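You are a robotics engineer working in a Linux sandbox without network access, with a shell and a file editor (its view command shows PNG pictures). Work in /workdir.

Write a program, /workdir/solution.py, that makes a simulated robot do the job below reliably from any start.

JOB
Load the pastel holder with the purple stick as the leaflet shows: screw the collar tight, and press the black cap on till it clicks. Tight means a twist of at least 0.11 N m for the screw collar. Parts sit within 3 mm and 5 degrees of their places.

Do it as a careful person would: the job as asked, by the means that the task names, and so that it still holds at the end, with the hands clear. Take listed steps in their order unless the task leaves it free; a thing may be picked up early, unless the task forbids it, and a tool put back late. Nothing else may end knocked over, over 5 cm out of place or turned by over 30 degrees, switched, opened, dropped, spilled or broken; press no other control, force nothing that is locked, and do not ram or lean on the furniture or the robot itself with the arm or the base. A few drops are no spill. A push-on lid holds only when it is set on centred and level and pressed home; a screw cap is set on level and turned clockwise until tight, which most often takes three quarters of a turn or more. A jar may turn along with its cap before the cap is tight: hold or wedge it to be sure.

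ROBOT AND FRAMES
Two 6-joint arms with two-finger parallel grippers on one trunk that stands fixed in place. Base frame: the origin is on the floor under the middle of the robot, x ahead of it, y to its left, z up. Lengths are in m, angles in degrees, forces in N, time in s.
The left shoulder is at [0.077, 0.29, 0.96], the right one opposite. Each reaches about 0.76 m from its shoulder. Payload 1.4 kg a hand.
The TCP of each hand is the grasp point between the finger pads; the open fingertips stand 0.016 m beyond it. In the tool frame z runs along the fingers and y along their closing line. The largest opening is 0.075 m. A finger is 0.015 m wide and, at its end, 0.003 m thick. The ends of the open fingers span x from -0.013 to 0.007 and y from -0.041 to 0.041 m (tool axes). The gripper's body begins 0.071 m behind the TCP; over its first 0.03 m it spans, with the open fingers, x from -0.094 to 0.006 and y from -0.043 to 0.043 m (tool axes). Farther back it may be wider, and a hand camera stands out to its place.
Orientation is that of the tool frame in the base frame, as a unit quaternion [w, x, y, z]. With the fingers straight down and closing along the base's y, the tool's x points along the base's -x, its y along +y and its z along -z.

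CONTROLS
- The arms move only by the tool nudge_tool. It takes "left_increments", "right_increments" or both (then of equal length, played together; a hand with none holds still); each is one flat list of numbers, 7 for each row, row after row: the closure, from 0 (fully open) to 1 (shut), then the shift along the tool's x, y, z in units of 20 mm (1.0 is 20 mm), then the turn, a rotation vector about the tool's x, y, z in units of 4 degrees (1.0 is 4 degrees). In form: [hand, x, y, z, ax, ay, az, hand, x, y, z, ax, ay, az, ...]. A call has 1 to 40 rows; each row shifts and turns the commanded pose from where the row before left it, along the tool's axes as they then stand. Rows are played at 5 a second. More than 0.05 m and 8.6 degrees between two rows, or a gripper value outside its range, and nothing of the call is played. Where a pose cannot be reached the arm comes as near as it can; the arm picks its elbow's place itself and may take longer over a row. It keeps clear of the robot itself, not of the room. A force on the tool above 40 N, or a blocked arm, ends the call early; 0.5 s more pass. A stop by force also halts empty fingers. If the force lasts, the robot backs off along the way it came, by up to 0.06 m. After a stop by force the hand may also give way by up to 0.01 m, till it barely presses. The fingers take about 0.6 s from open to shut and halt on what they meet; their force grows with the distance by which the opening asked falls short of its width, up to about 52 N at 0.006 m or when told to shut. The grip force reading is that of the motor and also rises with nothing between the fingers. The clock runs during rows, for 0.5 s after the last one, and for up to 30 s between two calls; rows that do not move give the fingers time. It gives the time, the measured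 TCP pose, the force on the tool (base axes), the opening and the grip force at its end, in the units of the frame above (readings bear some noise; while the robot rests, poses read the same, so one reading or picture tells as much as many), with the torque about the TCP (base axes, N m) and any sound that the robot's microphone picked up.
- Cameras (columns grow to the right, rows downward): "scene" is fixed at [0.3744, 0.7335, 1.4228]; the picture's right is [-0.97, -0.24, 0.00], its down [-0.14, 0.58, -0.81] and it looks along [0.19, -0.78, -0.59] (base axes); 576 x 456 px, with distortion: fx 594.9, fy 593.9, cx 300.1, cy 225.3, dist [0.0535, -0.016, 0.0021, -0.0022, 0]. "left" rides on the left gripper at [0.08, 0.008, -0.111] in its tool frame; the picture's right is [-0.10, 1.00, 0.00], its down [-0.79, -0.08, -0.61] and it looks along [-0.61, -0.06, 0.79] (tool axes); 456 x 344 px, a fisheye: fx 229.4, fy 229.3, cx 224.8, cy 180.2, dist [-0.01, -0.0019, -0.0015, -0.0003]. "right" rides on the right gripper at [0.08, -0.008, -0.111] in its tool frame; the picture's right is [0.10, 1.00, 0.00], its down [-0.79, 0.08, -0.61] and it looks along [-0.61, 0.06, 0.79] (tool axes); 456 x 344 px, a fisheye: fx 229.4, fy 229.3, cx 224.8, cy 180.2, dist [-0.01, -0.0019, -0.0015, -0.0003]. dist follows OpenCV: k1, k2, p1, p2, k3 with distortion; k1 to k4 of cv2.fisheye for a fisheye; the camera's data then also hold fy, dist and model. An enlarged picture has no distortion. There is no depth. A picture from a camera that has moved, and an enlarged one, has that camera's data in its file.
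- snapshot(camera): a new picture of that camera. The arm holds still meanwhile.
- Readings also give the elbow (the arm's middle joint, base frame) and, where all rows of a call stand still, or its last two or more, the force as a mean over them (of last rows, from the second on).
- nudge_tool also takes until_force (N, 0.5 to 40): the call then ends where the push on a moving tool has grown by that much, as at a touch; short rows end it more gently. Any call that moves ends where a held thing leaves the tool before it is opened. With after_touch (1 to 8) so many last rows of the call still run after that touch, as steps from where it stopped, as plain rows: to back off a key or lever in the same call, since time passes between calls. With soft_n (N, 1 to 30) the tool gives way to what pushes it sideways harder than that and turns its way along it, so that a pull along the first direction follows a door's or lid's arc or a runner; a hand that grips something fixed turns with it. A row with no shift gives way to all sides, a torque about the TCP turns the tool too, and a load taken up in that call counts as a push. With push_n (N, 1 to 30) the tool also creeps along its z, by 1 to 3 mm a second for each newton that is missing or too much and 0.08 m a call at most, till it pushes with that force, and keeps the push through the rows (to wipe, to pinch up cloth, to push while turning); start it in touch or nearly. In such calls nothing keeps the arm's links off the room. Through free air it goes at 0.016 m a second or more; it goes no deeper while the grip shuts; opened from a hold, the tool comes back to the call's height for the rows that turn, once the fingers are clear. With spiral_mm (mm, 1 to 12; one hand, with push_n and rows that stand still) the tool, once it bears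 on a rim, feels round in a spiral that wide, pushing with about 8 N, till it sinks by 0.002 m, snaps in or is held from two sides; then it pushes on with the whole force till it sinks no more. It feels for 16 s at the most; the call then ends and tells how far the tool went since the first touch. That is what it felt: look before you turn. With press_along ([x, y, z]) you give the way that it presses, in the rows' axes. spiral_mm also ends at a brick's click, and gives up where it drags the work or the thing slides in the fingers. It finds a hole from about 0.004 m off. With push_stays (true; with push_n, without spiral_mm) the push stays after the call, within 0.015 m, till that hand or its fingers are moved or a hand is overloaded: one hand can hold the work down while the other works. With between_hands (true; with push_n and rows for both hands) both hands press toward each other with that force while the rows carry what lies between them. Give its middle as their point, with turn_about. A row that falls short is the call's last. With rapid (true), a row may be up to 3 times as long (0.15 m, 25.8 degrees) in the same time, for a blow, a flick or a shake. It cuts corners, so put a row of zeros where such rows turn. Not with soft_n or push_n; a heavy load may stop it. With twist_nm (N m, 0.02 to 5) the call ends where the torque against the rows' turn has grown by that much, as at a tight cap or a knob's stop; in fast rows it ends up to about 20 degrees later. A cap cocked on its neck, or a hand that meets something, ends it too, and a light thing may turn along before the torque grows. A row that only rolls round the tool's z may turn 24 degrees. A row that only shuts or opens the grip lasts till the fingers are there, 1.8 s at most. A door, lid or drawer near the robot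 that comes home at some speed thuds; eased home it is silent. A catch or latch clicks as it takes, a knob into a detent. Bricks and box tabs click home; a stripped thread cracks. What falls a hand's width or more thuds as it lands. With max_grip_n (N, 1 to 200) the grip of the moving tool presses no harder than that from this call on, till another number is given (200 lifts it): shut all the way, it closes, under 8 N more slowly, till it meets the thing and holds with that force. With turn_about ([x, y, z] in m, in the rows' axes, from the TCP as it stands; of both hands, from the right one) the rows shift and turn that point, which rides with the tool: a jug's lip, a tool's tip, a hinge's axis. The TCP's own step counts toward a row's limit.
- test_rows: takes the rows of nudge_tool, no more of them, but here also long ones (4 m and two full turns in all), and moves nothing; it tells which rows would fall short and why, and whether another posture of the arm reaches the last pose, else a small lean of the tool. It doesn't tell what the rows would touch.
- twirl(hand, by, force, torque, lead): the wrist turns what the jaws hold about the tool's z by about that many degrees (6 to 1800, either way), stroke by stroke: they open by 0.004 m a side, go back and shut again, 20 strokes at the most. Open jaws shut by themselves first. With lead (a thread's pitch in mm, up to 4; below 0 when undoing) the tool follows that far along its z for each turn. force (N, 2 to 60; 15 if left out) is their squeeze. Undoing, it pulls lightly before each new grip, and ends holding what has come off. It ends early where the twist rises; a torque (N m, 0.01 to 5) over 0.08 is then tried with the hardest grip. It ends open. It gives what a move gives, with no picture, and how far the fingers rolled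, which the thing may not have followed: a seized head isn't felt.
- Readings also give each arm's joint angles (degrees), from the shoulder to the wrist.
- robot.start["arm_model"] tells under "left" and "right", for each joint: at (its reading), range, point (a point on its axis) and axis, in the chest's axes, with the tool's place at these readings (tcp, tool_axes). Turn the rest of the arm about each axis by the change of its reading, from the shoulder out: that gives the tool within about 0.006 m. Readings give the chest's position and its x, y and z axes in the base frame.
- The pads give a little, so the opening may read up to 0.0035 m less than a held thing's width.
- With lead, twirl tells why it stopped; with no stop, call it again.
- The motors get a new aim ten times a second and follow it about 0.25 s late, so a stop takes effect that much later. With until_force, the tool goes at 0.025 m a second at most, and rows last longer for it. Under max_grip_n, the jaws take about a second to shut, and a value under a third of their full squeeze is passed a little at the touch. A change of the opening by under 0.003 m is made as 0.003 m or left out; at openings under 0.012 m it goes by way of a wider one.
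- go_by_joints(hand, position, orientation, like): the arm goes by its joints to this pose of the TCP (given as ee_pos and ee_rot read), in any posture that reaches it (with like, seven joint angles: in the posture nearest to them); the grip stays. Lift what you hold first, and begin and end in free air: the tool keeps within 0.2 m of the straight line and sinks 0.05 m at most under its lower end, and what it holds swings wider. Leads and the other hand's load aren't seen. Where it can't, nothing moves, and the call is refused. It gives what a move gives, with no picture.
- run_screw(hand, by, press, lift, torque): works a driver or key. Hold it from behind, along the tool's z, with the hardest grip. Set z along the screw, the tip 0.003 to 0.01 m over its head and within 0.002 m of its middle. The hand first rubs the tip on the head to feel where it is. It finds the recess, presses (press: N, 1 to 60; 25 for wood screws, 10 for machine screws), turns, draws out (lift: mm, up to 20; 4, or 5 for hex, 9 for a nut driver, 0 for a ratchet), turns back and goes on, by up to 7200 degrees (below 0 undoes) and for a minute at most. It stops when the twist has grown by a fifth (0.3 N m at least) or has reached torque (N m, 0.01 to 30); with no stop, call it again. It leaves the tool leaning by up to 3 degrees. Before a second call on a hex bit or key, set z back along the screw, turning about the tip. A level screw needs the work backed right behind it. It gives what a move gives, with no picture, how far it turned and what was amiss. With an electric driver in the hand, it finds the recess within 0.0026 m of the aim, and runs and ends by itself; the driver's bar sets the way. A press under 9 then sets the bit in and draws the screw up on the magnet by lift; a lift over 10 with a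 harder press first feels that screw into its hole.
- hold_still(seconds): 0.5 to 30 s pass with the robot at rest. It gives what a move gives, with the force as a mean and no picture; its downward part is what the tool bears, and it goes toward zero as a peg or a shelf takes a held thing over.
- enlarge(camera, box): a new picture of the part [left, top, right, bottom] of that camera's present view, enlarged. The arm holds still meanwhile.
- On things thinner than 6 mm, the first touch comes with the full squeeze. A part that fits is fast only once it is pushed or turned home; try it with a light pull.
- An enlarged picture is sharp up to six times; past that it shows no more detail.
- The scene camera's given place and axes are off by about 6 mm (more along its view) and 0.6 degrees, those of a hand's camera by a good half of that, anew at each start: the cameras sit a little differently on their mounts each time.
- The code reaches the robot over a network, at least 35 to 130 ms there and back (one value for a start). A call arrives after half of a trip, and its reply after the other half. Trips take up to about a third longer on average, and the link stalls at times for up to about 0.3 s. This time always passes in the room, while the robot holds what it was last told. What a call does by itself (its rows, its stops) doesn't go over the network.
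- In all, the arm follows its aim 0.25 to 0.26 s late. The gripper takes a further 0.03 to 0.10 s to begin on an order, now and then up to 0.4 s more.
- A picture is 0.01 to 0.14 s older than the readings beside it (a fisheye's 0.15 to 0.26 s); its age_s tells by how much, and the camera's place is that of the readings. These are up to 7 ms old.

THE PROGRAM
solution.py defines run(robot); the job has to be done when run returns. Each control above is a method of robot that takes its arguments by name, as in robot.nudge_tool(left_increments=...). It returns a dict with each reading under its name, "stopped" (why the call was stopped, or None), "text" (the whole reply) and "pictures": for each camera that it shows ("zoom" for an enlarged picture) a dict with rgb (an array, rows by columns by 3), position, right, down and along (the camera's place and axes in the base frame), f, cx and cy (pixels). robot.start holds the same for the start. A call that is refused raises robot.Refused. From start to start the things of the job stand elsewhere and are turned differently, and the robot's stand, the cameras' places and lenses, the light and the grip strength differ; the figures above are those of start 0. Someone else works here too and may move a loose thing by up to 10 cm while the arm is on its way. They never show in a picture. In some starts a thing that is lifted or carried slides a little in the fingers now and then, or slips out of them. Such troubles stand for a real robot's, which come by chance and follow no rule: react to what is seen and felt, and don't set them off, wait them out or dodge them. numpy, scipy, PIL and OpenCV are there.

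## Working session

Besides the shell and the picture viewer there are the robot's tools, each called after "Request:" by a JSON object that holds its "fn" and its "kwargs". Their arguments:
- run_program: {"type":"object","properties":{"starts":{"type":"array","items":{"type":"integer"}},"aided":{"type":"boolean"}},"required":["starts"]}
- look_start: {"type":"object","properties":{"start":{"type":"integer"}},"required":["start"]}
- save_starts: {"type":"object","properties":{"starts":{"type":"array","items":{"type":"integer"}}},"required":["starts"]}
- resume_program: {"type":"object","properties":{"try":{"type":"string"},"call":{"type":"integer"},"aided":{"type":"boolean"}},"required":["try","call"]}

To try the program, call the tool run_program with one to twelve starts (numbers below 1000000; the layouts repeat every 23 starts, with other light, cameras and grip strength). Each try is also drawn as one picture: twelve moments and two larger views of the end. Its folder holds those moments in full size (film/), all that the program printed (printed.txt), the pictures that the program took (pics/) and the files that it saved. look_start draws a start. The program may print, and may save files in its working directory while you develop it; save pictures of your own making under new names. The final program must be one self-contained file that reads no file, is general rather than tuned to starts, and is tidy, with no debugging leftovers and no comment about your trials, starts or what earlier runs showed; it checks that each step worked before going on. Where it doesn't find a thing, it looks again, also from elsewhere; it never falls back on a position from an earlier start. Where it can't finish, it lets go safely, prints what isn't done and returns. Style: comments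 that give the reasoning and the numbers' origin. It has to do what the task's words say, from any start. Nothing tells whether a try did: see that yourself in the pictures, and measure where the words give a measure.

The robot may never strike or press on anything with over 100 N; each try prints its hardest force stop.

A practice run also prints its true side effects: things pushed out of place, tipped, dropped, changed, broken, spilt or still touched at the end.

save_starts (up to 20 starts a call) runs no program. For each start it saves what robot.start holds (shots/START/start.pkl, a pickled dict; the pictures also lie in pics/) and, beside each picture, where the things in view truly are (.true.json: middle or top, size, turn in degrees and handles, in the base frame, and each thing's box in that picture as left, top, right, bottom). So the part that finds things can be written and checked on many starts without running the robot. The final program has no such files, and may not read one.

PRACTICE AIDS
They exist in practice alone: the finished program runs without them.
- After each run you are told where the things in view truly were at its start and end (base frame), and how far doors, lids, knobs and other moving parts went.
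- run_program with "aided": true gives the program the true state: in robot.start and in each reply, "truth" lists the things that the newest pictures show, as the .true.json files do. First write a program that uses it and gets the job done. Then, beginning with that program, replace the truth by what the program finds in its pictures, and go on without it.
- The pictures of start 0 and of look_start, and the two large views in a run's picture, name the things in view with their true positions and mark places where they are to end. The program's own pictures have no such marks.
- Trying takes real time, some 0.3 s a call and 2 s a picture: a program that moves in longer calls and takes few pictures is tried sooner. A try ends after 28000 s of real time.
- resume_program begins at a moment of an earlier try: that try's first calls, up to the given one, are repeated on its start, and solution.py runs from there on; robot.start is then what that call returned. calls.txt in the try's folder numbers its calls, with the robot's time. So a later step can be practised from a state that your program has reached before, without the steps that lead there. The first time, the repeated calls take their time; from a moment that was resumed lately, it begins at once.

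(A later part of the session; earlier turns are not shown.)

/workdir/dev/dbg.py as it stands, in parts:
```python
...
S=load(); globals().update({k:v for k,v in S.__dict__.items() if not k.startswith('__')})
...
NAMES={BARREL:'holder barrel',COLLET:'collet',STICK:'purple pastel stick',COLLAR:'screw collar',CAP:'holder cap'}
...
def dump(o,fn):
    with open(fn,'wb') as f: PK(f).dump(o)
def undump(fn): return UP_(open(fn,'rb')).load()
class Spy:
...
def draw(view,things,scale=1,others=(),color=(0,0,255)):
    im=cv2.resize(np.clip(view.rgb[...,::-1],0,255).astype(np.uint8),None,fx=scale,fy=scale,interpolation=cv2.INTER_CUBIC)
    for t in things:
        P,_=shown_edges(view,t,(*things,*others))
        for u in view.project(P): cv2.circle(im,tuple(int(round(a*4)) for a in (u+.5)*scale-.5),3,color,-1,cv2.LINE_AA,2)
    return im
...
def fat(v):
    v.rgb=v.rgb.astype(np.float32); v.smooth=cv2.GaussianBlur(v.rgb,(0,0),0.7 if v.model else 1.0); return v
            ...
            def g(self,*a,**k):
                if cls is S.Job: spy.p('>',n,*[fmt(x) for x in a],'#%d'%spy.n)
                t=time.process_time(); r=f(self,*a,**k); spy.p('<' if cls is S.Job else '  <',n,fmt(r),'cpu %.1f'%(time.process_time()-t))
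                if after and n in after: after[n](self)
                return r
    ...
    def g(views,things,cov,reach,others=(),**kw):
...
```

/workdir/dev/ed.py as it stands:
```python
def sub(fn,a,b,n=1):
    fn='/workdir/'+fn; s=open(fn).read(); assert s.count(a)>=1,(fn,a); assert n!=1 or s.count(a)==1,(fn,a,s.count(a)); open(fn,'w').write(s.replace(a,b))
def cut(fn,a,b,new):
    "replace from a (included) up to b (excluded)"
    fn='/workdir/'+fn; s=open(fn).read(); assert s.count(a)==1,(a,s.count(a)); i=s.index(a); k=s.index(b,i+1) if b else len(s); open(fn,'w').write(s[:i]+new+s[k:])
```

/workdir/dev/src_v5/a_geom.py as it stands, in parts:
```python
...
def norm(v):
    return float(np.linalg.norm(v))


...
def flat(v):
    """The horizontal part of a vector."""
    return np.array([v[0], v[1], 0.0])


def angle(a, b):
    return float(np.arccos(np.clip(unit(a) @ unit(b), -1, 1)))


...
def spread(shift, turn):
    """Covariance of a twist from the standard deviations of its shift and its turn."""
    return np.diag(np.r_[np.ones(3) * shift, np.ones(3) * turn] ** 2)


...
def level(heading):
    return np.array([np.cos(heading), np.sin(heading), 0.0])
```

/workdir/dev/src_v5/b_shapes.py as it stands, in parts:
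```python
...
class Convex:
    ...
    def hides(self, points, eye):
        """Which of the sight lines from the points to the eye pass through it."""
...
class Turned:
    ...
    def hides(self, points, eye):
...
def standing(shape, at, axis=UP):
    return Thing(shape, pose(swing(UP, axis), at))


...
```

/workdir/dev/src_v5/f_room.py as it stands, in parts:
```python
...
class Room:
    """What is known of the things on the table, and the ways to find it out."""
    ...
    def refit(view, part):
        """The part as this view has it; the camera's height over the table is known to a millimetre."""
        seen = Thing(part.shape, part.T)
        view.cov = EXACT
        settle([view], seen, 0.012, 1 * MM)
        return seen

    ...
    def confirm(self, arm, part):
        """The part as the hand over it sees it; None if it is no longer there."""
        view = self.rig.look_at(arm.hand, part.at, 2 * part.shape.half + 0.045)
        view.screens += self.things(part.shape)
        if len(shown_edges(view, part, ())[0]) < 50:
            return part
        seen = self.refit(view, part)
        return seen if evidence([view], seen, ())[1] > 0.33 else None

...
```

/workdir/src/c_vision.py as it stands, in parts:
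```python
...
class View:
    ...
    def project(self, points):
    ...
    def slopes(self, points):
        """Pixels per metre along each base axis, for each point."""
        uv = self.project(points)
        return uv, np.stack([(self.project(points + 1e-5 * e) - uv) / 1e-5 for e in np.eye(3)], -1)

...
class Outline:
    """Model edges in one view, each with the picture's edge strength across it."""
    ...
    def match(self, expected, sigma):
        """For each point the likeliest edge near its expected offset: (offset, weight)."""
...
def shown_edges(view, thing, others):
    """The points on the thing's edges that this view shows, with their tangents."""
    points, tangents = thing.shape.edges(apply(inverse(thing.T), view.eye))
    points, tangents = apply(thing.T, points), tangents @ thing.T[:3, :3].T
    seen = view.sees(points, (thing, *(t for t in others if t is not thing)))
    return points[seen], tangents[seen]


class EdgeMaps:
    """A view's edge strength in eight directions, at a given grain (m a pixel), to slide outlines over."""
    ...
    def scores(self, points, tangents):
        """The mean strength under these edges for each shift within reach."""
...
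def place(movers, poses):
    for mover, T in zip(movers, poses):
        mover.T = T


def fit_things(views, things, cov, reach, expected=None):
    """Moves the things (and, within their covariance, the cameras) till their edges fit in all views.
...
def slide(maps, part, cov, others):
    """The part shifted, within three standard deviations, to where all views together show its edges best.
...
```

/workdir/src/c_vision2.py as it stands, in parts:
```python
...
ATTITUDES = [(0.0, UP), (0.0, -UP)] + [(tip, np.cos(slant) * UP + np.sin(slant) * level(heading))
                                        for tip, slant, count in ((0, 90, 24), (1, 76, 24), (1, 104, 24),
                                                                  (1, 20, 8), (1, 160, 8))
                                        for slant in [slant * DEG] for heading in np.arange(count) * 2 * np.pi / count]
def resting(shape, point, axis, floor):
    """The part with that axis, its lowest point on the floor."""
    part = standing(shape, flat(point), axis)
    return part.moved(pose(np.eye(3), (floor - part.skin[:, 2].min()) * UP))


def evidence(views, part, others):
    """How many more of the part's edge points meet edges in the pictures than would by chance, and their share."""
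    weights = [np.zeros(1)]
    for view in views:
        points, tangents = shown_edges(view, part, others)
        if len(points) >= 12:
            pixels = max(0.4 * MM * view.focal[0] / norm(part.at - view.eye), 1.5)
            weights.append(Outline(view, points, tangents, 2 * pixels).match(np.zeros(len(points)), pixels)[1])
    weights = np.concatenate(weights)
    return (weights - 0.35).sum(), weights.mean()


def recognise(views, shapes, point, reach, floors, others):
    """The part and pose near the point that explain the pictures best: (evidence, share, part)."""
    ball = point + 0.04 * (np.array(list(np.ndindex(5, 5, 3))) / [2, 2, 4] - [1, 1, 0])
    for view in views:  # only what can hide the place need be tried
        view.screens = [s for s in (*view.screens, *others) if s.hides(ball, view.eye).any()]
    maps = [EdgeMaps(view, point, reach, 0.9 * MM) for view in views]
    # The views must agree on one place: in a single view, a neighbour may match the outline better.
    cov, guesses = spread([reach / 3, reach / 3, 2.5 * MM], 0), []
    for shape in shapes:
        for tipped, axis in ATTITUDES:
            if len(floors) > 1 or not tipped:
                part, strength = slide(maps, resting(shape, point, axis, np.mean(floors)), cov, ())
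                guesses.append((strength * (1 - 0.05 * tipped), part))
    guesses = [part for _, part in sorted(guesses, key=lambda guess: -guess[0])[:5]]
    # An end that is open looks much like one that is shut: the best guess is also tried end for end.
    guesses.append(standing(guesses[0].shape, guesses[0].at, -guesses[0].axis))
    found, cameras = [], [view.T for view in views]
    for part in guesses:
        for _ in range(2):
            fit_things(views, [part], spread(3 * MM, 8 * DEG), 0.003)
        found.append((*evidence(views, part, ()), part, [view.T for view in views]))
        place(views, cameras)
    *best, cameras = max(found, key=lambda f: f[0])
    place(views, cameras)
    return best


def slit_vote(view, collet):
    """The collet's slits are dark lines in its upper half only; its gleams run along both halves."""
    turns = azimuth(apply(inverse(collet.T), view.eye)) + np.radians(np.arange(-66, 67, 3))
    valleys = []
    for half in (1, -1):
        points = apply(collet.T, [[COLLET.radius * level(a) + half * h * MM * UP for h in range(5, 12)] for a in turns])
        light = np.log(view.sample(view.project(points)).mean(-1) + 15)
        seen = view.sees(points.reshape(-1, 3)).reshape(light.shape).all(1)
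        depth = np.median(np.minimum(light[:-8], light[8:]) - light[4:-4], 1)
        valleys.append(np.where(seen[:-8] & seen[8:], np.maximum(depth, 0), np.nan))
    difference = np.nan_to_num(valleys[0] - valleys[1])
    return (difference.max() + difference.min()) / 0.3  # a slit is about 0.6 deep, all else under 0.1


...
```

```bash
cd /workdir/dev && cat > t84.py <<'EOF'
from dbg import *
ims=[]
for f in sys.argv[1:]:
    views,shapes,point,reach,floors,others,truth=undump('../runs/'+f+'.pkl'); views=[fat(v) for v in views]
    ev=S.evidence
    def spy(v,p,o):
        r=ev(v,p,o); print('   ',p.shape.name,p.at*1e3,p.axis*100,'%.0f %.2f'%r); return r
    S.evidence=spy
    print(f,point*1e3,floors)
    s,sh,p=recognise(views,shapes,point,reach,floors,others); S.evidence=ev
    ims.append(np.hstack([cv2.resize(draw(v,[p]),(500,500)) for v in views]))
cv2.imwrite('out/m.png',np.vstack(ims))
EOF
python3 t84.py 039_start56/rec081 041_start79/rec002 036_start57/rec007; grep "REC 81" ../runs/039_start56/log.txt;  grep "REC 2 " ../runs/041_start79/log.txt
```

```text
039_start56/rec081 [ 597. -131.  760.] [0.748, 0.74]
    cap [ 580.7 -126.   763. ] [ 97.3 -21.9   7.9] 30 0.43
    cap [ 580.8 -125.8  762.5] [ 97.4 -21.3   7.2] 43 0.47
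    cap [ 580.4 -127.1  758.6] [-97.5  22.    0.7] -27 0.28
    cap [ 579.3 -126.3  763.1] [-97.1  22.5  -8.2] 21 0.41
    cap [ 579.4 -127.4  764.8] [ 98.8  -4.6 -14.6] -24 0.29
    cap [ 579.2 -126.   763. ] [-98.6  15.7  -6.1] 27 0.42
041_start79/rec002 [ 585. -116.  760.] [0.748, 0.74]
    cap [ 573.8 -111.3  763.2] [-97.2  23.2  -4.3] 39 0.45
    cap [ 573.8 -111.2  762.8] [-99.8   5.1   4.2] -26 0.28
    cap [ 580.6 -114.3  757.1] [-3.1  1.4 99.9] -29 0.28
    cap [ 578.8 -104.6  757. ] [ 97.5 -21.9   3.3] -8 0.33
    cap [ 574.6 -112.9  762.3] [-97.9  17.9 -10. ] -10 0.32
    cap [ 575.  -111.5  763.2] [ 97.2 -22.9   4.5] 27 0.42
036_start57/rec007 [ 267. -344.  760.] [0.74]
    collar [ 244.9 -331.9  755.5] [99.8 -1.7  6.8] 24 0.41
    collar [ 244.5 -335.1  758.6] [-99.8   1.7  -6.7] -59 0.22
    collar [ 245.9 -332.8  756.6] [ -2.4 -99.8   6.3] -140 0.05
    collar [ 244.7 -332.3  755.9] [ 2.3 99.8 -6.6] -133 0.06
    collar [ 294.6 -351.   759.5] [-49.2  85.8 -14.6] -94 0.15
    collar [ 244.7 -333.1  756.2] [-99.8   1.7  -6.6] -59 0.22
  REC 81 (129.4752, 0.6953, cap[ 579.7 -125.8  762.6][-98.6  16.6   0.4])
  REC 2 (117.1128, 0.6631, cap[ 574.1 -111.7  763.2][-98.2  18.7   0.8])
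```

View /workdir/dev/out/m.png

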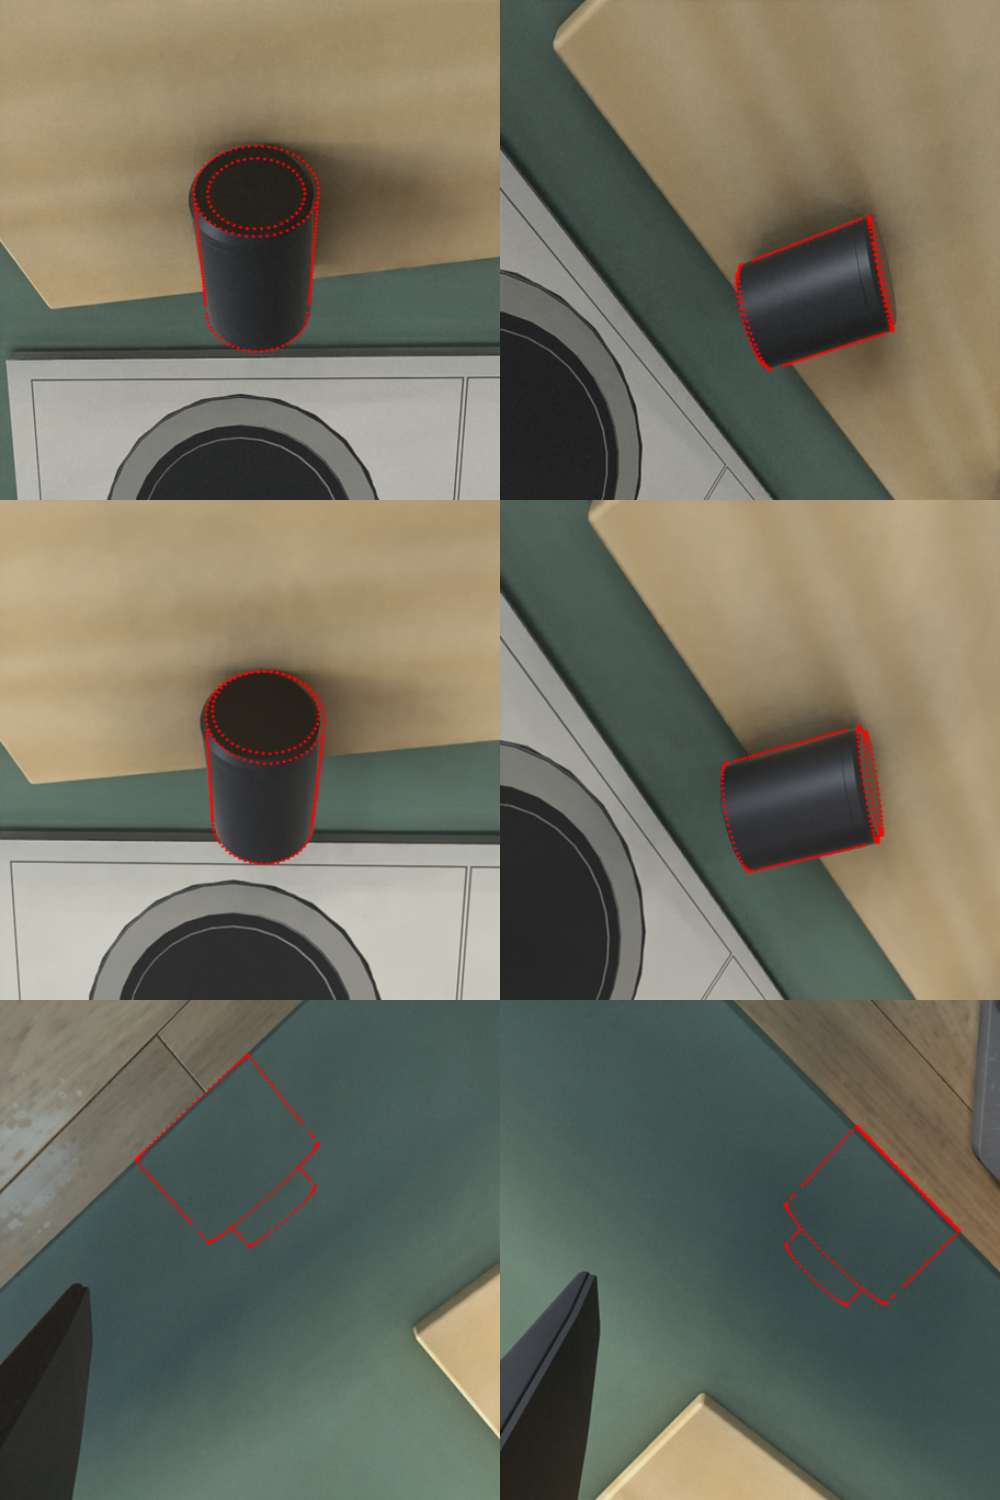

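```bash
cd /workdir/dev && python3 - <<'EOF'
from ed import *
cut('src/c_vision2.py','    guesses = [part for _, part in sorted','def slit_vote','''    cameras = [view.T for view in views]

    def fitted(shape, at, axis):
        part = standing(shape, at, axis)
        place(views, cameras)
        for _ in range(2):
            fit_things(views, [part], spread(3 * MM, 8 * DEG), 0.003)
        return *evidence(views, part, ()), part, [view.T for view in views]

    found = [fitted(part.shape, part.at, part.axis) for _, part in sorted(guesses, key=lambda guess: -guess[0])[:4]]
    # The best is also tried end for end, as an open end looks much like a shut one, and between the headings.
    for turn in (-np.eye(3), rot(6 * DEG * UP), rot(-6 * DEG * UP)):
        part = max(found, key=lambda f: f[0])[2]
        found.append(fitted(part.shape, part.at, turn @ part.axis))
    *best, poses = max(found, key=lambda f: f[0])
    place(views, poses)
    return best


''')
EOF
cat > t85.py <<'EOF'
from dbg import *
from multiprocessing import Pool
cv2.setNumThreads(1)
def bal(views,part):
    weights=[np.zeros(1)]
    for view in views:
        points, tangents = shown_edges(view, part, ())
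        if len(points) >= 12:
            pixels = max(0.4 * MM * view.focal[0] / norm(part.at - view.eye), 1.5)
            o=Outline(view, points, tangents, 2 * pixels)
            weights.append(o.match(np.zeros(len(points)), pixels)[1]*o.balance)
    w=np.concatenate(weights); return (w-.35).sum(),w.mean()
def one(f):
    views,shapes,point,reach,floors,others,truth=undump(f); views=[fat(v) for v in views]
    if 'loading board' not in truth: return None
    t=time.process_time(); s,sh,p=recognise(views,shapes,point,reach,floors,others)
    b=np.array(truth['loading board']['centre']); off=flat(others[0].at-b)
    near=[k for k in shapes if NAMES[k] in truth and norm(flat(np.array(truth[NAMES[k]]['centre'])+off-point))<.035 and truth[NAMES[k]]['centre'][2]<.8]
    e=te=None
    if near:
        tr=truth[NAMES[near[0]]]; e=(p.at-off-tr['centre'])*1e3; te=angle(p.axis,UP)/DEG; te=min(abs(te-tr['tilt']),abs(180-te-tr['tilt']))
    return f[14:-4],bool(near),near and near[0] is p.shape,s,sh,e,te,time.process_time()-t,p.shape.name,bal(views,p)
if __name__=='__main__':
    files=[]
    for r in sys.argv[1:]:
        for d in sorted(glob.glob('/workdir/runs/%s_*'%r)): files+=sorted(glob.glob(d+'/rec*.pkl'))
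    print(len(files))
    R=[r for r in Pool(2).map(one,files) if r]
    pickle.dump(R,open('out/t85.pkl','wb'))
    T=[r for r in R if r[1]]; F=[r for r in R if not r[1]]
    print(len(T),'true: strength',np.quantile([r[3] for r in T],[0,.05,.25,.5]),np.quantile([r[9][0] for r in T],[0,.05,.25,.5]),'cpu',np.mean([r[7] for r in R]))
    for r in T:
        if not r[2] or min(r[3],r[9][0])<55 or r[4]<.5 or norm(r[5])>6 or r[6]>4: print(' ',r[0],r[8],r[2],'%.0f %.2f'%r[3:5],'bal %.0f %.2f'%r[9],r[5],'%.0f'%r[6])
    print(len(F),'false:')
    for r in sorted(F,key=lambda r:-max(r[3],r[9][0]))[:14]: print(' ',r[0],r[8],'%.0f %.2f'%r[3:5],'bal %.0f %.2f'%r[9])
EOF
ls ../runs | cut -c1-3 | uniq -c | tail -14; timeout 570 python3 t85.py 036 039 041
```

```text
      2 028
      2 029
     12 030
      1 031
      1 032
     12 033
      1 034
      1 035
     12 036
      1 037
      1 038
     12 039
      1 040
     12 041
245
180 true: strength [ -1.8  84.  116.4 152.3] [  4.   77.5 112.3 136.1] cpu 1.6172286342367346
  036_start57/rec004 collet False -2 0.34 bal 4 0.36 [-4.7 -0.9  3.8] 2
  036_start63/rec006 collet True 52 0.50 bal 45 0.48 [-2.6 -2.   0.8] 1
  039_start56/rec002 cap True 11 0.38 bal 11 0.38 [ 0.2  7.  -0.4] 0
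  039_start59/rec004 collet True 58 0.52 bal 53 0.50 [ 0.5  0.2 -1.5] 1
  039_start67/rec004 collet True 48 0.51 bal 44 0.50 [-2.4 -0.6  0.3] 1
65 false:
  036_start57/rec009 collar 92 0.55 bal 7 0.36
  036_start57/rec007 collar 37 0.43 bal -25 0.30
  039_start46/rec004 collet 9 0.50 bal 8 0.49
  039_start60/rec007 collet 3 0.36 bal -32 0.26
  039_start67/rec007 collet -6 0.33 bal -35 0.24
  039_start67/rec009 collet -17 0.29 bal -29 0.26
  041_start77/rec022 collet -35 0.22 bal -26 0.25
  041_start77/rec040 collet -36 0.22 bal -27 0.25
  041_start77/rec058 collet -39 0.21 bal -32 0.23
  041_start77/rec019 collet -45 0.19 bal -54 0.15
  041_start77/rec029 collet -53 0.18 bal -62 0.15
  041_start77/rec018 collet -53 0.18 bal -58 0.16
  041_start77/rec035 collet -53 0.18 bal -60 0.15
  041_start77/rec053 collet -53 0.18 bal -61 0.15
```

```bash
cd /workdir/dev && python3 t84.py 036_start57/rec004 039_start56/rec002 036_start57/rec009; grep "REC 2 " ../runs/039_start56/log.txt;  grep "REC 4 " ../runs/036_start57/log.txt
```

```text
036_start57/rec004 [ 459. -332.  760.] [0.748, 0.74]
    collet [ 445.3 -322.3  766.3] [-19.2  23.4  95.3] -18 0.30
    collet [ 443.  -322.5  765.4] [-4.8 24.6 96.8] -26 0.28
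    collet [ 441.3 -322.2  764.1] [  3.3 -38.2 -92.4] -26 0.26
    collet [ 441.5 -318.8  766.5] [ -0.5   2.6 100. ] -2 0.34
    collet [ 442.6 -319.1  762.7] [-11.9  -5.1 -99.2] -30 0.25
    collet [ 441.3 -318.9  766.8] [ -0.5   2.7 100. ] -2 0.34
    collet [ 441.3 -318.9  766.8] [ -0.4   2.8 100. ] -2 0.34
039_start56/rec002 [ 603. -125.  760.] [0.748, 0.74]
    cap [ 595.6 -117.4  758.8] [ 97.6 -21.4   3.5] 2 0.36
    cap [ 593.3 -117.6  759.8] [-98.4  17.9   0.7] 10 0.38
    cap [ 595.1 -124.7  761.4] [ 97.2 -10.3  21.2] -19 0.30
    cap [ 596.6 -126.3  759. ] [ 3.7  4.  99.8] -26 0.28
    cap [ 595.1 -118.   759.4] [ 97.7 -21.    3.1] 3 0.36
    cap [ 593.7 -118.   760.3] [-98.8  13.7   6.5] 1 0.35
    cap [ 593.2 -118.   761.6] [-98.3  18.3   0.3] 11 0.38
036_start57/rec009 [276. 211. 760.] [0.74]
    collar [252.9 217.5 757.3] [ -1.7 -99.9   5. ] -109 0.12
    collar [253.1 213.9 754.5] [ 0.3 99.8  6.9] -79 0.15
    collar [252.  211.6 760.1] [99.9 -0.8  4.2] -59 0.22
    collar [251.3 221.7 757. ] [-99.2   1.2 -12.3] -39 0.26
    collar [251.5 222.8 757.1] [99.3 -1.4 11.8] 92 0.55
    collar [252.4 220.8 755.7] [99.5  5.9  8. ] -64 0.21
    collar [252.4 224.  757.1] [99.8 -4.8  5. ] -66 0.21
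  REC 2 (109.2049, 0.6420, cap[ 591.5 -123.3  764.4][-98.2  18.9   0.6])
  REC 4 (-5.8034, 0.3332, collet[ 441.  -318.4  766.9][  0.9  -1.1 100. ])
```

View /workdir/dev/out/m.png

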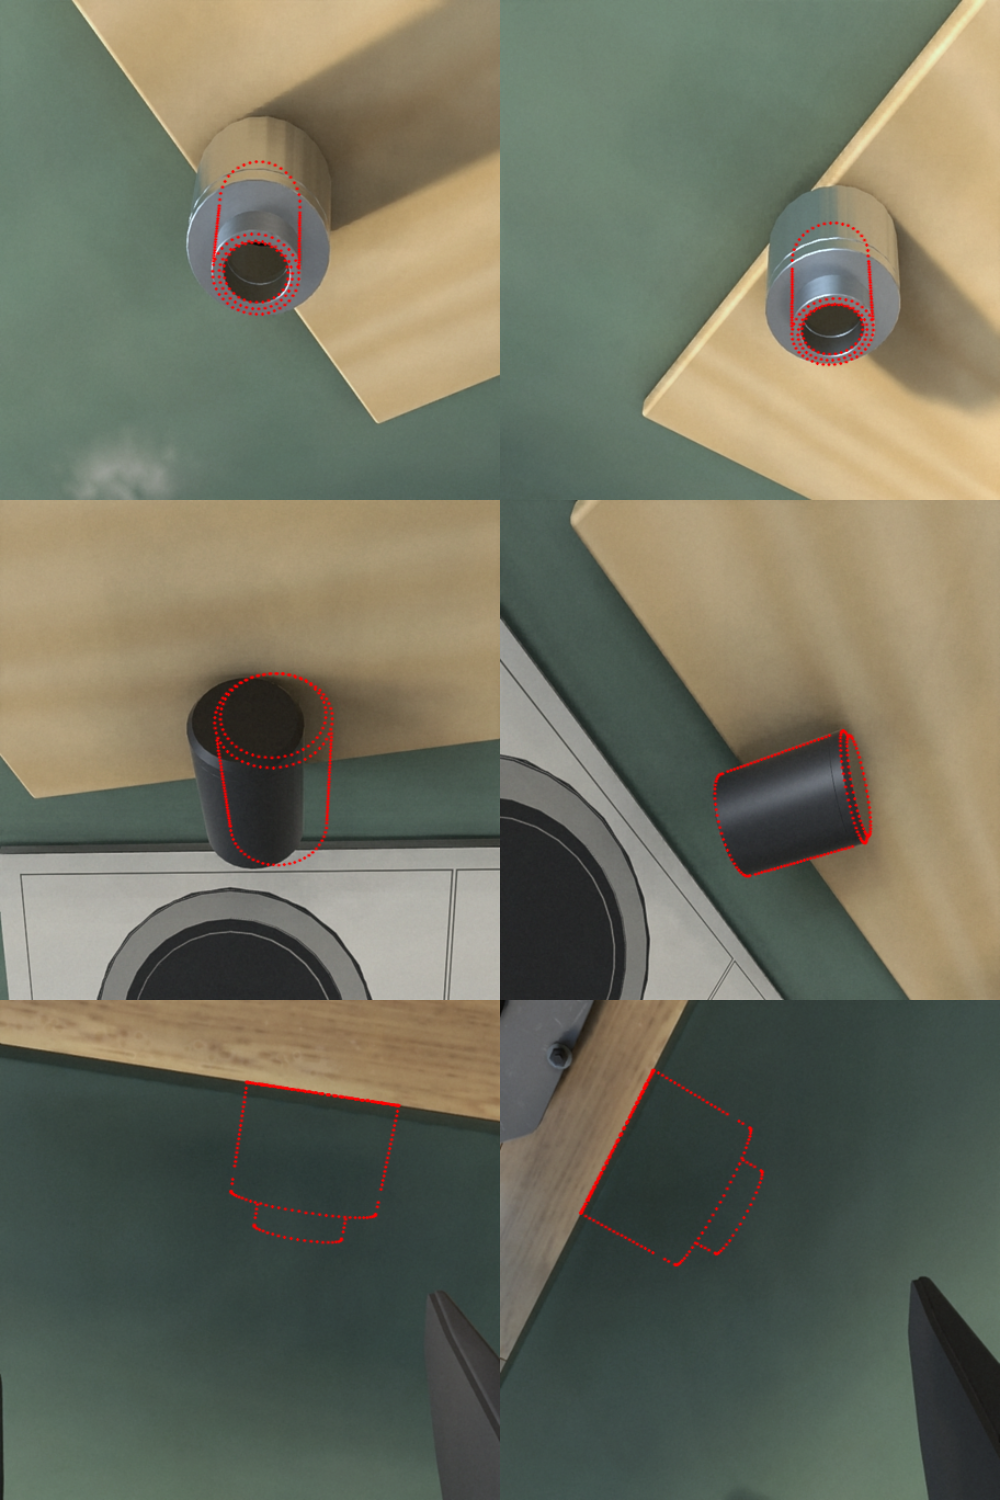

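```bash
cd /workdir/dev && cat > t86.py <<'EOF'
from dbg import *
views,shapes,point,reach,floors,others,truth=undump('../runs/039_start56/rec002.pkl'); views=[fat(v) for v in views]
maps = [EdgeMaps(view, point, reach, 0.9 * MM) for view in views]
true=np.array([591.5,-123.3,764.4])*1e-3
ims=[]
for h in (165,172.5,180,-15):
    part=resting(CAP,point,level(h*DEG),.744)
    row=[]
    for view,m in zip(views,maps):
        p,t=shown_edges(view,part,()); S_=m.scores(p,t)
        pk=np.argwhere((S_==cv2.dilate(S_,np.ones((5,5))))&(S_>.12))
        ts=(view.project(true)-view.project(part.at))*m.scale
        print(h,len(p),sorted([(round(float(S_[i,k]),3),(np.array([k,i])-m.reach)) for i,k in pk],key=lambda a:-a[0])[:4],'true',ts,(true-part.at)@view.slopes(p.mean(0))[1].T*m.scale)
        row.append(cv2.resize(np.clip(S_*800,0,255).astype(np.uint8),(300,300)))
    ims.append(np.vstack(row))
    print(slide(maps,part,spread([reach/3,reach/3,2.5*MM],0),()))
cv2.imwrite('out/m.png',np.hstack(ims))
EOF
python3 t86.py
```

```text
165 197 [(0.191, array([-4, -7]))] true [-2.1 -3.8] [-2.  -3.9]
165 177 [(0.222, array([15,  4]))] true [13.   1.3] [13.   1.2]
(<sol.Thing object at 0x7fd498f1c5f0>, np.float64(25.8259859085083))
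172.5 196 [(0.211, array([-3, -8]))] true [-2.1 -4.1] [-2.1 -4.3]
172.5 177 [(0.167, array([15,  3]))] true [13.1  1. ] [13.   0.9]
(<sol.Thing object at 0x7fd498f1d490>, np.float64(31.22998344898224))
180 197 [(0.152, array([-2, -8]))] true [-2.1 -4.2] [-2.1 -4.4]
180 177 [] true [13.1  0.9] [13.1  0.7]
(<sol.Thing object at 0x7fd498f1c890>, np.float64(19.03072714805603))
-15 190 [(0.126, array([-4, -5]))] true [-2.1 -3.8] [-2.1 -4. ]
-15 192 [(0.234, array([13,  5]))] true [13.   1.3] [12.8  1.2]
(<sol.Thing object at 0x7fd498f1d9d0>, np.float64(27.791593551635742))
```

```bash
cd /workdir/dev && nproc && cat > t87.py <<'EOF'
from dbg import *
from multiprocessing import Pool
cv2.setNumThreads(1)
def bal(views,part,others=()):
    weights=[np.zeros(1)]
    for view in views:
        points, tangents = shown_edges(view, part, ())
        if len(points) >= 12:
            pixels = max(0.4 * MM * view.focal[0] / norm(part.at - view.eye), 1.5)
            o=Outline(view, points, tangents, 2 * pixels)
            weights.append(o.match(np.zeros(len(points)), pixels)[1]*o.balance)
    w=np.concatenate(weights); return (w-.35).sum(),w.mean()
class Dil(EdgeMaps):
    k=0
    def scores(s,p,t):
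        x=EdgeMaps.scores(s,p,t)
        return (cv2.dilate(x,np.ones((s.k,s.k)))*.7+.3*x) if s.k else x
def rec(views, shapes, point, reach, floors, others, grain=.9, k=0, sz=2.5, r1=.003, top=3, again=False):
    ball = point + 0.04 * (np.array(list(np.ndindex(5, 5, 3))) / [2, 2, 4] - [1, 1, 0])
    for view in views:
        view.screens = [s for s in (*view.screens, *others) if s.hides(ball, view.eye).any()]
    maps = [Dil(view, point, reach, grain * MM) for view in views]
    for m in maps: m.k=k
    cov=spread([reach / 3, reach / 3, sz * MM], 0); cameras = [view.T for view in views]
    def fitted(shape, at, axis):
        part = standing(shape, at, axis)
        place(views, cameras)
        for r in (r1,.003):
            fit_things(views, [part], spread(3 * MM, 8 * DEG), r)
        return *bal(views, part, ()), part, [view.T for view in views]
    found=[]
    for shape in shapes:
        place(views,cameras)
        G=[]
        for tipped, axis in ATTITUDES:
            if len(floors) > 1 or not tipped:
                part, strength = slide(maps, resting(shape, point, axis, np.mean(floors)), cov, ())
                G.append((strength * (1 - 0.05 * tipped), part))
        G=sorted(G,key=lambda g:-g[0])
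        if again:
            G=sorted([slide(maps,p,spread(3*MM,0),())[::-1] for _,p in G[:10]],key=lambda g:-g[0])
        found+=[fitted(p.shape,p.at,p.axis) for _,p in G[:top]]
    for turn in (-np.eye(3), rot(6 * DEG * UP), rot(-6 * DEG * UP)):
        part = max(found, key=lambda f: f[0])[2]
        found.append(fitted(part.shape, part.at, turn @ part.axis))
    *best, poses = max(found, key=lambda f: f[0])
    return best
def one(a):
    f,kw,seed=a
    views,shapes,point,reach,floors,others,truth=undump(f); views=[fat(v) for v in views]
    if 'loading board' not in truth: return None
    b=np.array(truth['loading board']['centre']); off=flat(others[0].at-b)
    near=[k for k in shapes if NAMES[k] in truth and norm(flat(np.array(truth[NAMES[k]]['centre'])+off-point))<.028 and truth[NAMES[k]]['centre'][2]<.8]
    if not near: return None
    tr=truth[NAMES[near[0]]]
    if seed:
        rng=np.random.default_rng(seed+sum(map(ord,f))); point=flat(np.array(tr['centre'])+off)+point[2]*UP+.016*level(rng.uniform(0,7))
    t=time.process_time(); s,sh,p=rec(views,shapes,point,reach,floors,others,**kw)
    e=(p.at-off-tr['centre'])*1e3
    return f[14:-4],near[0] is p.shape,s,sh,norm(e),time.process_time()-t
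if __name__=='__main__':
    files=[]
    for r in ('036','039','041'):
        for d in sorted(glob.glob('/workdir/runs/%s_*'%r)): files+=sorted(glob.glob(d+'/rec*.pkl'))
    P=Pool(2)
    for kw in eval(sys.argv[1]):
        R=[r for r in P.map(one,[(f,kw,int(sys.argv[2])) for f in files],chunksize=4) if r]
        print(kw,len(R),np.quantile([r[2] for r in R],[0,.02,.05,.25,.5]),'cpu %.1f'%np.mean([r[5] for r in R]))
        print('   ',[(r[0][9:],r[1],round(r[2]),round(r[4])) for r in R if not r[1] or r[2]<40 or r[4]>6],flush=True)
EOF
nohup python3 t87.py "[dict(),dict(k=5,sz=3.5),dict(again=True,sz=3.5),dict(grain=1.3,sz=3.5),dict(grain=1.3,sz=3.5,again=True,r1=.005)]" 1 > out/t87a.txt 2>&1 &
sleep 575; cat out/t87a.txt
```

```text
2
{} 180 [ 38.3  71.3  79.3 113.3 136.6] cpu 1.6
    [('67/rec004', True, 38, 4)]
{'k': 5, 'sz': 3.5} 180 [ 37.6  62.5  78.4 112.6 137.2] cpu 1.7
    [('56/rec002', True, 38, 3)]
{'again': True, 'sz': 3.5} 180 [ 38.3  71.9  80.2 113.3 136.4] cpu 1.8
    [('67/rec004', True, 38, 3)]
```

```bash
cd /workdir/dev && sleep 240; cat out/t87a.txt; nohup python3 t87.py "[dict(sz=3.5),dict(again=True,sz=3.5),dict(grain=1.3,sz=3.5)]" 0 > out/t87b.txt 2>&1 & sleep 330; cat /workdir/dev/out/t87b.txt
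```

```text
{} 180 [ 38.3  71.3  79.3 113.3 136.6] cpu 1.6
    [('67/rec004', True, 38, 4)]
{'k': 5, 'sz': 3.5} 180 [ 37.6  62.5  78.4 112.6 137.2] cpu 1.7
    [('56/rec002', True, 38, 3)]
{'again': True, 'sz': 3.5} 180 [ 38.3  71.9  80.2 113.3 136.4] cpu 1.8
    [('67/rec004', True, 38, 3)]
{'grain': 1.3, 'sz': 3.5} 180 [ 39.6  71.1  79.1 113.4 136.7] cpu 1.6
    [('67/rec004', True, 40, 3)]
{'grain': 1.3, 'sz': 3.5, 'again': True, 'r1': 0.005} 180 [ 39.5  71.7  80.3 114.2 136.7] cpu 1.5
    [('67/rec004', True, 39, 3)]
{'sz': 3.5} 180 [ 42.2  71.2  80.8 113.9 136.7] cpu 1.7
    []
```

```bash
cd /workdir/dev && cat full.py; sleep 200; cat out/t87b.txt; grep -h "REFIT" ../runs/04[01]_*/log.txt | head -5
```

```text
from dbg import *
def instrument(spy):
    S.print=lambda *a: (spy.p('PRINT',*a),print(*[str(x)[:110] for x in a]))
    def shown(s): spy.show('collet','purple','collar','cap','barrel','board')
    def loose(s): spy.p('   LOOSE',fmt(s.loose),fmt(s.strength))
    trace(spy,S.Job,['fit','plan','take','lay','insert','screw','tighten','sweep','press_cap','fasten','sits','seat_of','inspect','search','confirm','recover','gauge','lay_aside','make_room','track_board'],
          {**{k:shown for k in('sits','seat_of','search','press_cap')},'inspect':loose})
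    trace(spy,S.Arm,['sink','miss']); trace(spy,S.Rig,['board_shift'])
    lc=S.locate_camera
    def locate(view,edges,step,*a,**k):
        T0,C=view.T.copy(),view.cov; r=lc(view,edges,step,*a,**k); f=twist_between(T0,view.T)
        spy.p('  CAL',view.camera,step.__name__,r[1],r[2],'chi %.1f'%(f@np.linalg.solve(C,f)),f[:3]*1e3,f[3:]/DEG); return r
    S.locate_camera=locate
    pass; hook_fits(spy)
    rec=S.recognise
    def recognise(views,shapes,point,reach,floors,others):
        spy.k+=1; dump(([slim(v) for v in views],shapes,point,reach,floors,others,dict(spy.truth)),'rec%03d.pkl'%spy.k)
        r=rec(views,shapes,point,reach,floors,others); spy.p('  REC',spy.k,fmt(r))
        cv2.imwrite('rec%03d.jpg'%spy.k,np.hstack([cv2.resize(draw(v,[r[2]]),(560,560)) for v in views])); return r
    S.recognise=recognise
    uv=S.upright_vote
    def vote(views,part):
        r=uv(views,part); spy.p('  vote %.1f'%r); return r
    S.upright_vote=vote
    rf=S.Room.refit
    def refit(view,part):
        spy.k+=1; dump((slim(view),part,dict(spy.truth)),'ref%03d.pkl'%spy.k); r=rf(view,part); cv2.imwrite('ref%03d.jpg'%spy.k,draw(view,[r])); spy.p('  REFIT',spy.k,fmt(r),fmt(evidence([view],r,()))); return r
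    S.Room.refit=staticmethod(refit)
    per=S.Job.persist
    def persist(self,step,*a):
        ck(self,step.__name__+''.join('_'+x.name.split()[-1] for x in a)); return per(self,step,*a)
    S.Job.persist=persist
def go(robot):
    spy=Spy(robot); instrument(spy)
    try: S.run(spy)
    except Exception: spy.p(traceback.format_exc()); print(traceback.format_exc()[-300:])
    spy.p('END')
def resume(robot,fn,steps):
    spy,j=unck(robot,fn); instrument(spy); j.rig.reply=robot.start
    try:
        for n,*a in steps: j.persist(getattr(j,n),*a)
        j.recover()
    except Exception: spy.p(traceback.format_exc()); print(traceback.format_exc()[-300:])
    spy.p('END')
{'sz': 3.5} 180 [ 42.2  71.2  80.8 113.9 136.7] cpu 1.7
    []
{'again': True, 'sz': 3.5} 180 [ 42.2  70.3  80.8 113.5 136.8] cpu 1.8
    []
{'grain': 1.3, 'sz': 3.5} 180 [ 44.2  72.1  80.1 114.1 136.9] cpu 1.8
    []
  REFIT 5 collet[522.6  71.5 761.9][  0.1  -0.  100. ] (72.1815, 0.7625)
  REFIT 6 collet[522.7  71.2 760.7][  0.1  -0.  100. ] (59.2393, 0.7731)
  REFIT 25 stick[652.8 215.  774.9][ -0.   -0.1 100. ] (75.6769, 0.9653)
  REFIT 26 stick[652.1 216.1 774.2][ -0.  -0. 100.] (68.4357, 0.9064)
  REFIT 35 collar[ 516.6 -131.9  759. ][ -1.  -26.9  96.3] (96.9504, 0.7540)
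```

```bash
cd /workdir/dev && python3 - <<'EOF'
from ed import *
cut('src/c_vision2.py','def evidence(','def slit_vote','''def evidence(views, part):
    """How many more of the part's edge points meet edges in the pictures than would by chance, and their share.

    All directions count about alike, so that one straight line, as the table's edge, makes no part.
    """
    weights = [np.zeros(1)]
    for view in views:
        points, tangents = shown_edges(view, part, ())
        if len(points) >= 12:
            pixels = max(0.4 * MM * view.focal[0] / norm(part.at - view.eye), 1.5)
            outline = Outline(view, points, tangents, 2 * pixels)
            weights.append(outline.balance * outline.match(np.zeros(len(points)), pixels)[1])
    weights = np.concatenate(weights)
    return (weights - 0.35).sum(), weights.mean()


def recognise(views, shapes, point, reach, floors, others):
    """The part and pose near the point that explain the pictures best: (evidence, share, part)."""
    ball = point + 0.04 * (np.array(list(np.ndindex(5, 5, 3))) / [2, 2, 4] - [1, 1, 0])
    for view in views:  # only what can hide the place need be tried
        view.screens = [s for s in (*view.screens, *others) if s.hides(ball, view.eye).any()]
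    maps = [EdgeMaps(view, point, reach, 1.3 * MM) for view in views]
    cameras, cov = [view.T for view in views], spread([reach / 3, reach / 3, 3.5 * MM], 0)

    def likeliest(shape):
        """The views must agree on one place: in a single view, a neighbour may match the outline better."""
        guesses = [(*slide(maps, resting(shape, point, axis, np.mean(floors)), cov, ()), tipped)
                   for tipped, axis in ATTITUDES if len(floors) > 1 or not tipped]
        return [part for part, *_ in sorted(guesses, key=lambda guess: -guess[1] * (1 - 0.05 * guess[2]))[:3]]

    def fitted(part):
        for _ in range(2):
            fit_things(views, [part], spread(3 * MM, 8 * DEG), 0.003)
        fit = *evidence(views, part), part, [view.T for view in views]
        place(views, cameras)
        return fit

    found = [fitted(part) for shape in shapes for part in likeliest(shape)]
    # The best is also tried end for end, as an open end looks much like a shut one, and between the headings.
    for turn in (-np.eye(3), rot(6 * DEG * UP), rot(-6 * DEG * UP)):
        part = max(found, key=lambda fit: fit[0])[2]
        found.append(fitted(standing(part.shape, part.at, turn @ part.axis)))
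    *best, poses = max(found, key=lambda fit: fit[0])
    place(views, poses)
    return best


''')
sub('src/f_room.py','evidence([view], seen, ())','evidence([view], seen)')
sub('dev/full.py','evidence([view],r,())','evidence([view],r)')
EOF
grep -n "evidence(" ../src/*.py *.py | grep -v "^t[0-9]" | grep -v built
cat > t88.py <<'EOF'
from dbg import *
from multiprocessing import Pool
cv2.setNumThreads(1)
def unbal(view,part):
    points, tangents = shown_edges(view, part, ())
    if len(points)<12: return 0
    pixels = max(0.4 * MM * view.focal[0] / norm(part.at - view.eye), 1.5)
    return Outline(view, points, tangents, 2 * pixels).match(np.zeros(len(points)), pixels)[1].mean()
def one(f):
    view,part,truth=undump(f); view=fat(view)
    r=Room.refit(view,part); tr=truth.get(NAMES[part.shape])
    d=norm(np.array(tr['centre'])-part.at)*1e3 if tr else -1
    return f[14:-4],part.shape.name,d,unbal(view,r),evidence([view],r)[1]
if __name__=='__main__':
    files=[]
    for r in ('036','039','041'): files+=sorted(glob.glob('/workdir/runs/%s_*/ref*.pkl'%r))
    R=Pool(2).map(one,files)
    print(len(R))
    for r in sorted(R,key=lambda r:r[4]):
        if r[4]<.47 or r[2]>14: print(r[0],r[1],'%.0f  %.2f %.2f'%r[2:])
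EOF
timeout 500 python3 t88.py
```

```text
../src/c_vision2.py:106:def evidence(views, part):
../src/c_vision2.py:139:        fit = *evidence(views, part), part, [view.T for view in views]
../src/f_room.py:247:        return seen if evidence([view], seen)[1] > 0.33 else None
full.py:27:        spy.k+=1; dump((slim(view),part,dict(spy.truth)),'ref%03d.pkl'%spy.k); r=rf(view,part); cv2.imwrite('ref%03d.jpg'%spy.k,draw(view,[r])); spy.p('  REFIT',spy.k,fmt(r),fmt(evidence([view],r))); return r
328
039_start49/ref061 cap 40  0.00 0.00
036_start55/ref062 cap 95  0.01 0.01
041_start76/ref061 cap 79  0.01 0.02
036_start64/ref005 collet 92  0.04 0.05
039_start46/ref034 collar 74  0.03 0.05
041_start77/ref008 collet 74  0.05 0.06
036_start65/ref067 cap 61  0.07 0.08
036_start57/ref043 collar 567  0.07 0.11
036_start63/ref005 collet 77  0.13 0.13
041_start73/ref040 collar 17  0.56 0.50
041_start73/ref041 collar 18  0.57 0.54
041_start73/ref038 collar 16  0.57 0.57
036_start64/ref067 cap 25  0.64 0.61
041_start73/ref037 collar 15  0.62 0.61
041_start79/ref068 cap 19  0.65 0.62
039_start60/ref061 cap 23  0.64 0.63
039_start56/ref079 cap 32  0.66 0.64
041_start79/ref067 cap 22  0.67 0.64
039_start60/ref060 cap 23  0.69 0.67
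041_start72/ref045 collar 22  0.67 0.67
039_start56/ref080 cap 29  0.70 0.68
041_start72/ref044 collar 21  0.68 0.68
036_start64/ref040 collar 24  0.69 0.69
041_start72/ref006 collet 22  0.71 0.70
036_start64/ref039 collar 25  0.70 0.70
039_start56/ref026 purple stick 29  0.86 0.70
039_start49/ref035 collar 19  0.71 0.71
041_start73/ref026 purple stick 18  0.88 0.72
039_start56/ref082 cap 30  0.72 0.72
039_start52/ref042 collar 19  0.71 0.72
039_start49/ref036 collar 19  0.72 0.72
041_start72/ref031 purple stick 22  0.88 0.73
041_start79/ref026 purple stick 19  0.88 0.73
041_start78/ref026 purple stick 19  0.88 0.73
039_start47/ref039 collar 18  0.73 0.73
036_start64/ref068 cap 24  0.77 0.73
041_start75/ref005 collet 25  0.74 0.74
041_start72/ref005 collet 22  0.75 0.74
041_start79/ref005 collet 18  0.75 0.75
039_start49/ref026 purple stick 20  0.89 0.75
039_start47/ref025 purple stick 18  0.89 0.75
039_start56/ref039 collar 29  0.75 0.75
039_start46/ref022 purple stick 15  0.87 0.75
039_start56/ref025 purple stick 29  0.89 0.76
039_start60/ref011 collet 25  0.76 0.76
041_start75/ref006 collet 25  0.76 0.76
036_start61/ref045 collar 15  0.75 0.76
039_start47/ref005 collet 18  0.75 0.76
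036_start61/ref030 purple stick 17  0.89 0.76
036_start63/ref037 purple stick 16  0.90 0.76
041_start78/ref037 collar 19  0.76 0.76
041_start73/ref005 collet 18  0.78 0.76
039_start52/ref006 collet 19  0.78 0.76
039_start52/ref005 collet 19  0.77 0.76
039_start52/ref072 cap 16  0.79 0.76
039_start56/ref040 collar 28  0.76 0.77
039_start60/ref010 collet 25  0.76 0.77
039_start54/ref043 collar 19  0.77 0.77
041_start71/ref055 cap 15  0.77 0.77
039_start52/ref043 collar 20  0.76 0.77
036_start68/ref031 purple stick 15  0.87 0.77
039_start47/ref040 collar 18  0.76 0.77
036_start55/ref030 purple stick 18  0.90 0.77
039_start54/ref044 collar 20  0.78 0.77
039_start52/ref073 cap 20  0.79 0.77
039_start60/ref041 collar 24  0.78 0.78
036_start64/ref008 collet 22  0.80 0.78
041_start78/ref038 collar 19  0.78 0.78
041_start79/ref038 collar 19  0.78 0.78
039_start52/ref030 purple stick 20  0.91 0.78
041_start73/ref081 cap 19  0.77 0.78
039_start60/ref031 purple stick 27  0.89 0.78
036_start55/ref031 purple stick 18  0.91 0.79
041_start79/ref037 collar 19  0.78 0.79
036_start57/ref045 collar 18  0.78 0.79
036_start57/ref046 collar 18  0.77 0.79
039_start49/ref006 collet 19  0.80 0.79
041_start75/ref025 purple stick 26  0.91 0.79
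039_start60/ref040 collar 24  0.79 0.79
039_start49/ref005 collet 20  0.80 0.79
039_start60/ref030 purple stick 27  0.90 0.79
041_start75/ref037 collar 25  0.78 0.79
039_start56/ref083 cap 29  0.80 0.79
041_start79/ref006 collet 19  0.80 0.79
036_start68/ref077 cap 17  0.84 0.80
036_start57/ref034 purple stick 14  0.91 0.80
041_start78/ref006 collet 19  0.84 0.80
039_start47/ref006 collet 19  0.80 0.80
036_start55/ref006 collet 19  0.81 0.80
041_start75/ref038 collar 25  0.79 0.80
041_start73/ref080 cap 15  0.80 0.80
036_start61/ref006 collet 18  0.81 0.81
036_start64/ref027 purple stick 19  0.91 0.81
041_start73/ref006 collet 18  0.82 0.81
041_start75/ref026 purple stick 25  0.91 0.81
041_start72/ref064 cap 23  0.83 0.81
039_start56/ref006 collet 29  0.82 0.81
036_start64/ref028 purple stick 19  0.92 0.81
041_start75/ref073 cap 26  0.83 0.81
039_start54/ref034 purple stick 19  0.91 0.81
041_start75/ref075 cap 25  0.85 0.81
036_start61/ref044 collar 15  0.80 0.81
041_start75/ref069 cap 28  0.83 0.81
036_start57/ref033 purple stick 15  0.92 0.81
039_start52/ref031 purple stick 20  0.93 0.82
039_start52/ref075 cap 18  0.84 0.82
036_start57/ref003 cap 16  0.83 0.82
041_start73/ref025 purple stick 18  0.93 0.82
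036_start64/ref007 collet 23  0.83 0.82
039_start54/ref033 purple stick 18  0.94 0.82
039_start47/ref074 cap 17  0.82 0.82
039_start56/ref005 collet 29  0.83 0.82
036_start61/ref031 purple stick 18  0.92 0.83
036_start55/ref042 collar 18  0.81 0.83
041_start75/ref070 cap 26  0.84 0.83
039_start54/ref006 collet 19  0.85 0.83
036_start63/ref038 purple stick 15  0.93 0.83
039_start47/ref026 purple stick 18  0.94 0.83
036_start57/ref010 collet 17  0.84 0.83
041_start78/ref025 purple stick 19  0.94 0.84
041_start75/ref072 cap 25  0.85 0.84
041_start78/ref005 collet 19  0.88 0.84
036_start55/ref005 collet 19  0.83 0.84
036_start61/ref005 collet 18  0.85 0.84
041_start72/ref030 purple stick 22  0.94 0.84
036_start55/ref043 collar 18  0.84 0.85
039_start54/ref005 collet 20  0.86 0.85
036_start68/ref030 purple stick 16  0.93 0.85
036_start68/ref078 cap 17  0.88 0.85
041_start78/ref078 cap 18  0.85 0.85
036_start64/ref070 cap 25  0.88 0.86
041_start79/ref070 cap 19  0.89 0.86
039_start60/ref064 cap 26  0.89 0.86
036_start61/ref063 cap 15  0.88 0.86
036_start64/ref071 cap 26  0.87 0.87
041_start72/ref065 cap 21  0.88 0.87
036_start55/ref064 cap 19  0.87 0.87
039_start47/ref077 cap 17  0.87 0.87
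036_start57/ref011 collet 16  0.88 0.87
039_start60/ref063 cap 26  0.89 0.87
041_start78/ref077 cap 21  0.87 0.87
039_start56/ref085 cap 29  0.89 0.87
039_start52/ref076 cap 19  0.88 0.87
039_start54/ref008 collet 19  0.88 0.88
039_start54/ref009 collet 19  0.89 0.88
036_start55/ref065 cap 19  0.88 0.88
036_start57/ref063 cap 19  0.91 0.88
039_start47/ref073 cap 18  0.89 0.88
041_start79/ref025 purple stick 19  0.96 0.89
041_start79/ref071 cap 20  0.91 0.89
039_start49/ref025 purple stick 20  0.96 0.89
036_start57/ref064 cap 16  0.91 0.89
041_start75/ref076 cap 25  0.91 0.90
039_start54/ref074 cap 20  0.89 0.90
039_start56/ref086 cap 29  0.91 0.90
039_start54/ref073 cap 23  0.91 0.91
039_start47/ref076 cap 17  0.93 0.92
039_start49/ref064 cap 20  0.96 0.95
039_start49/ref063 cap 19  0.97 0.96
```

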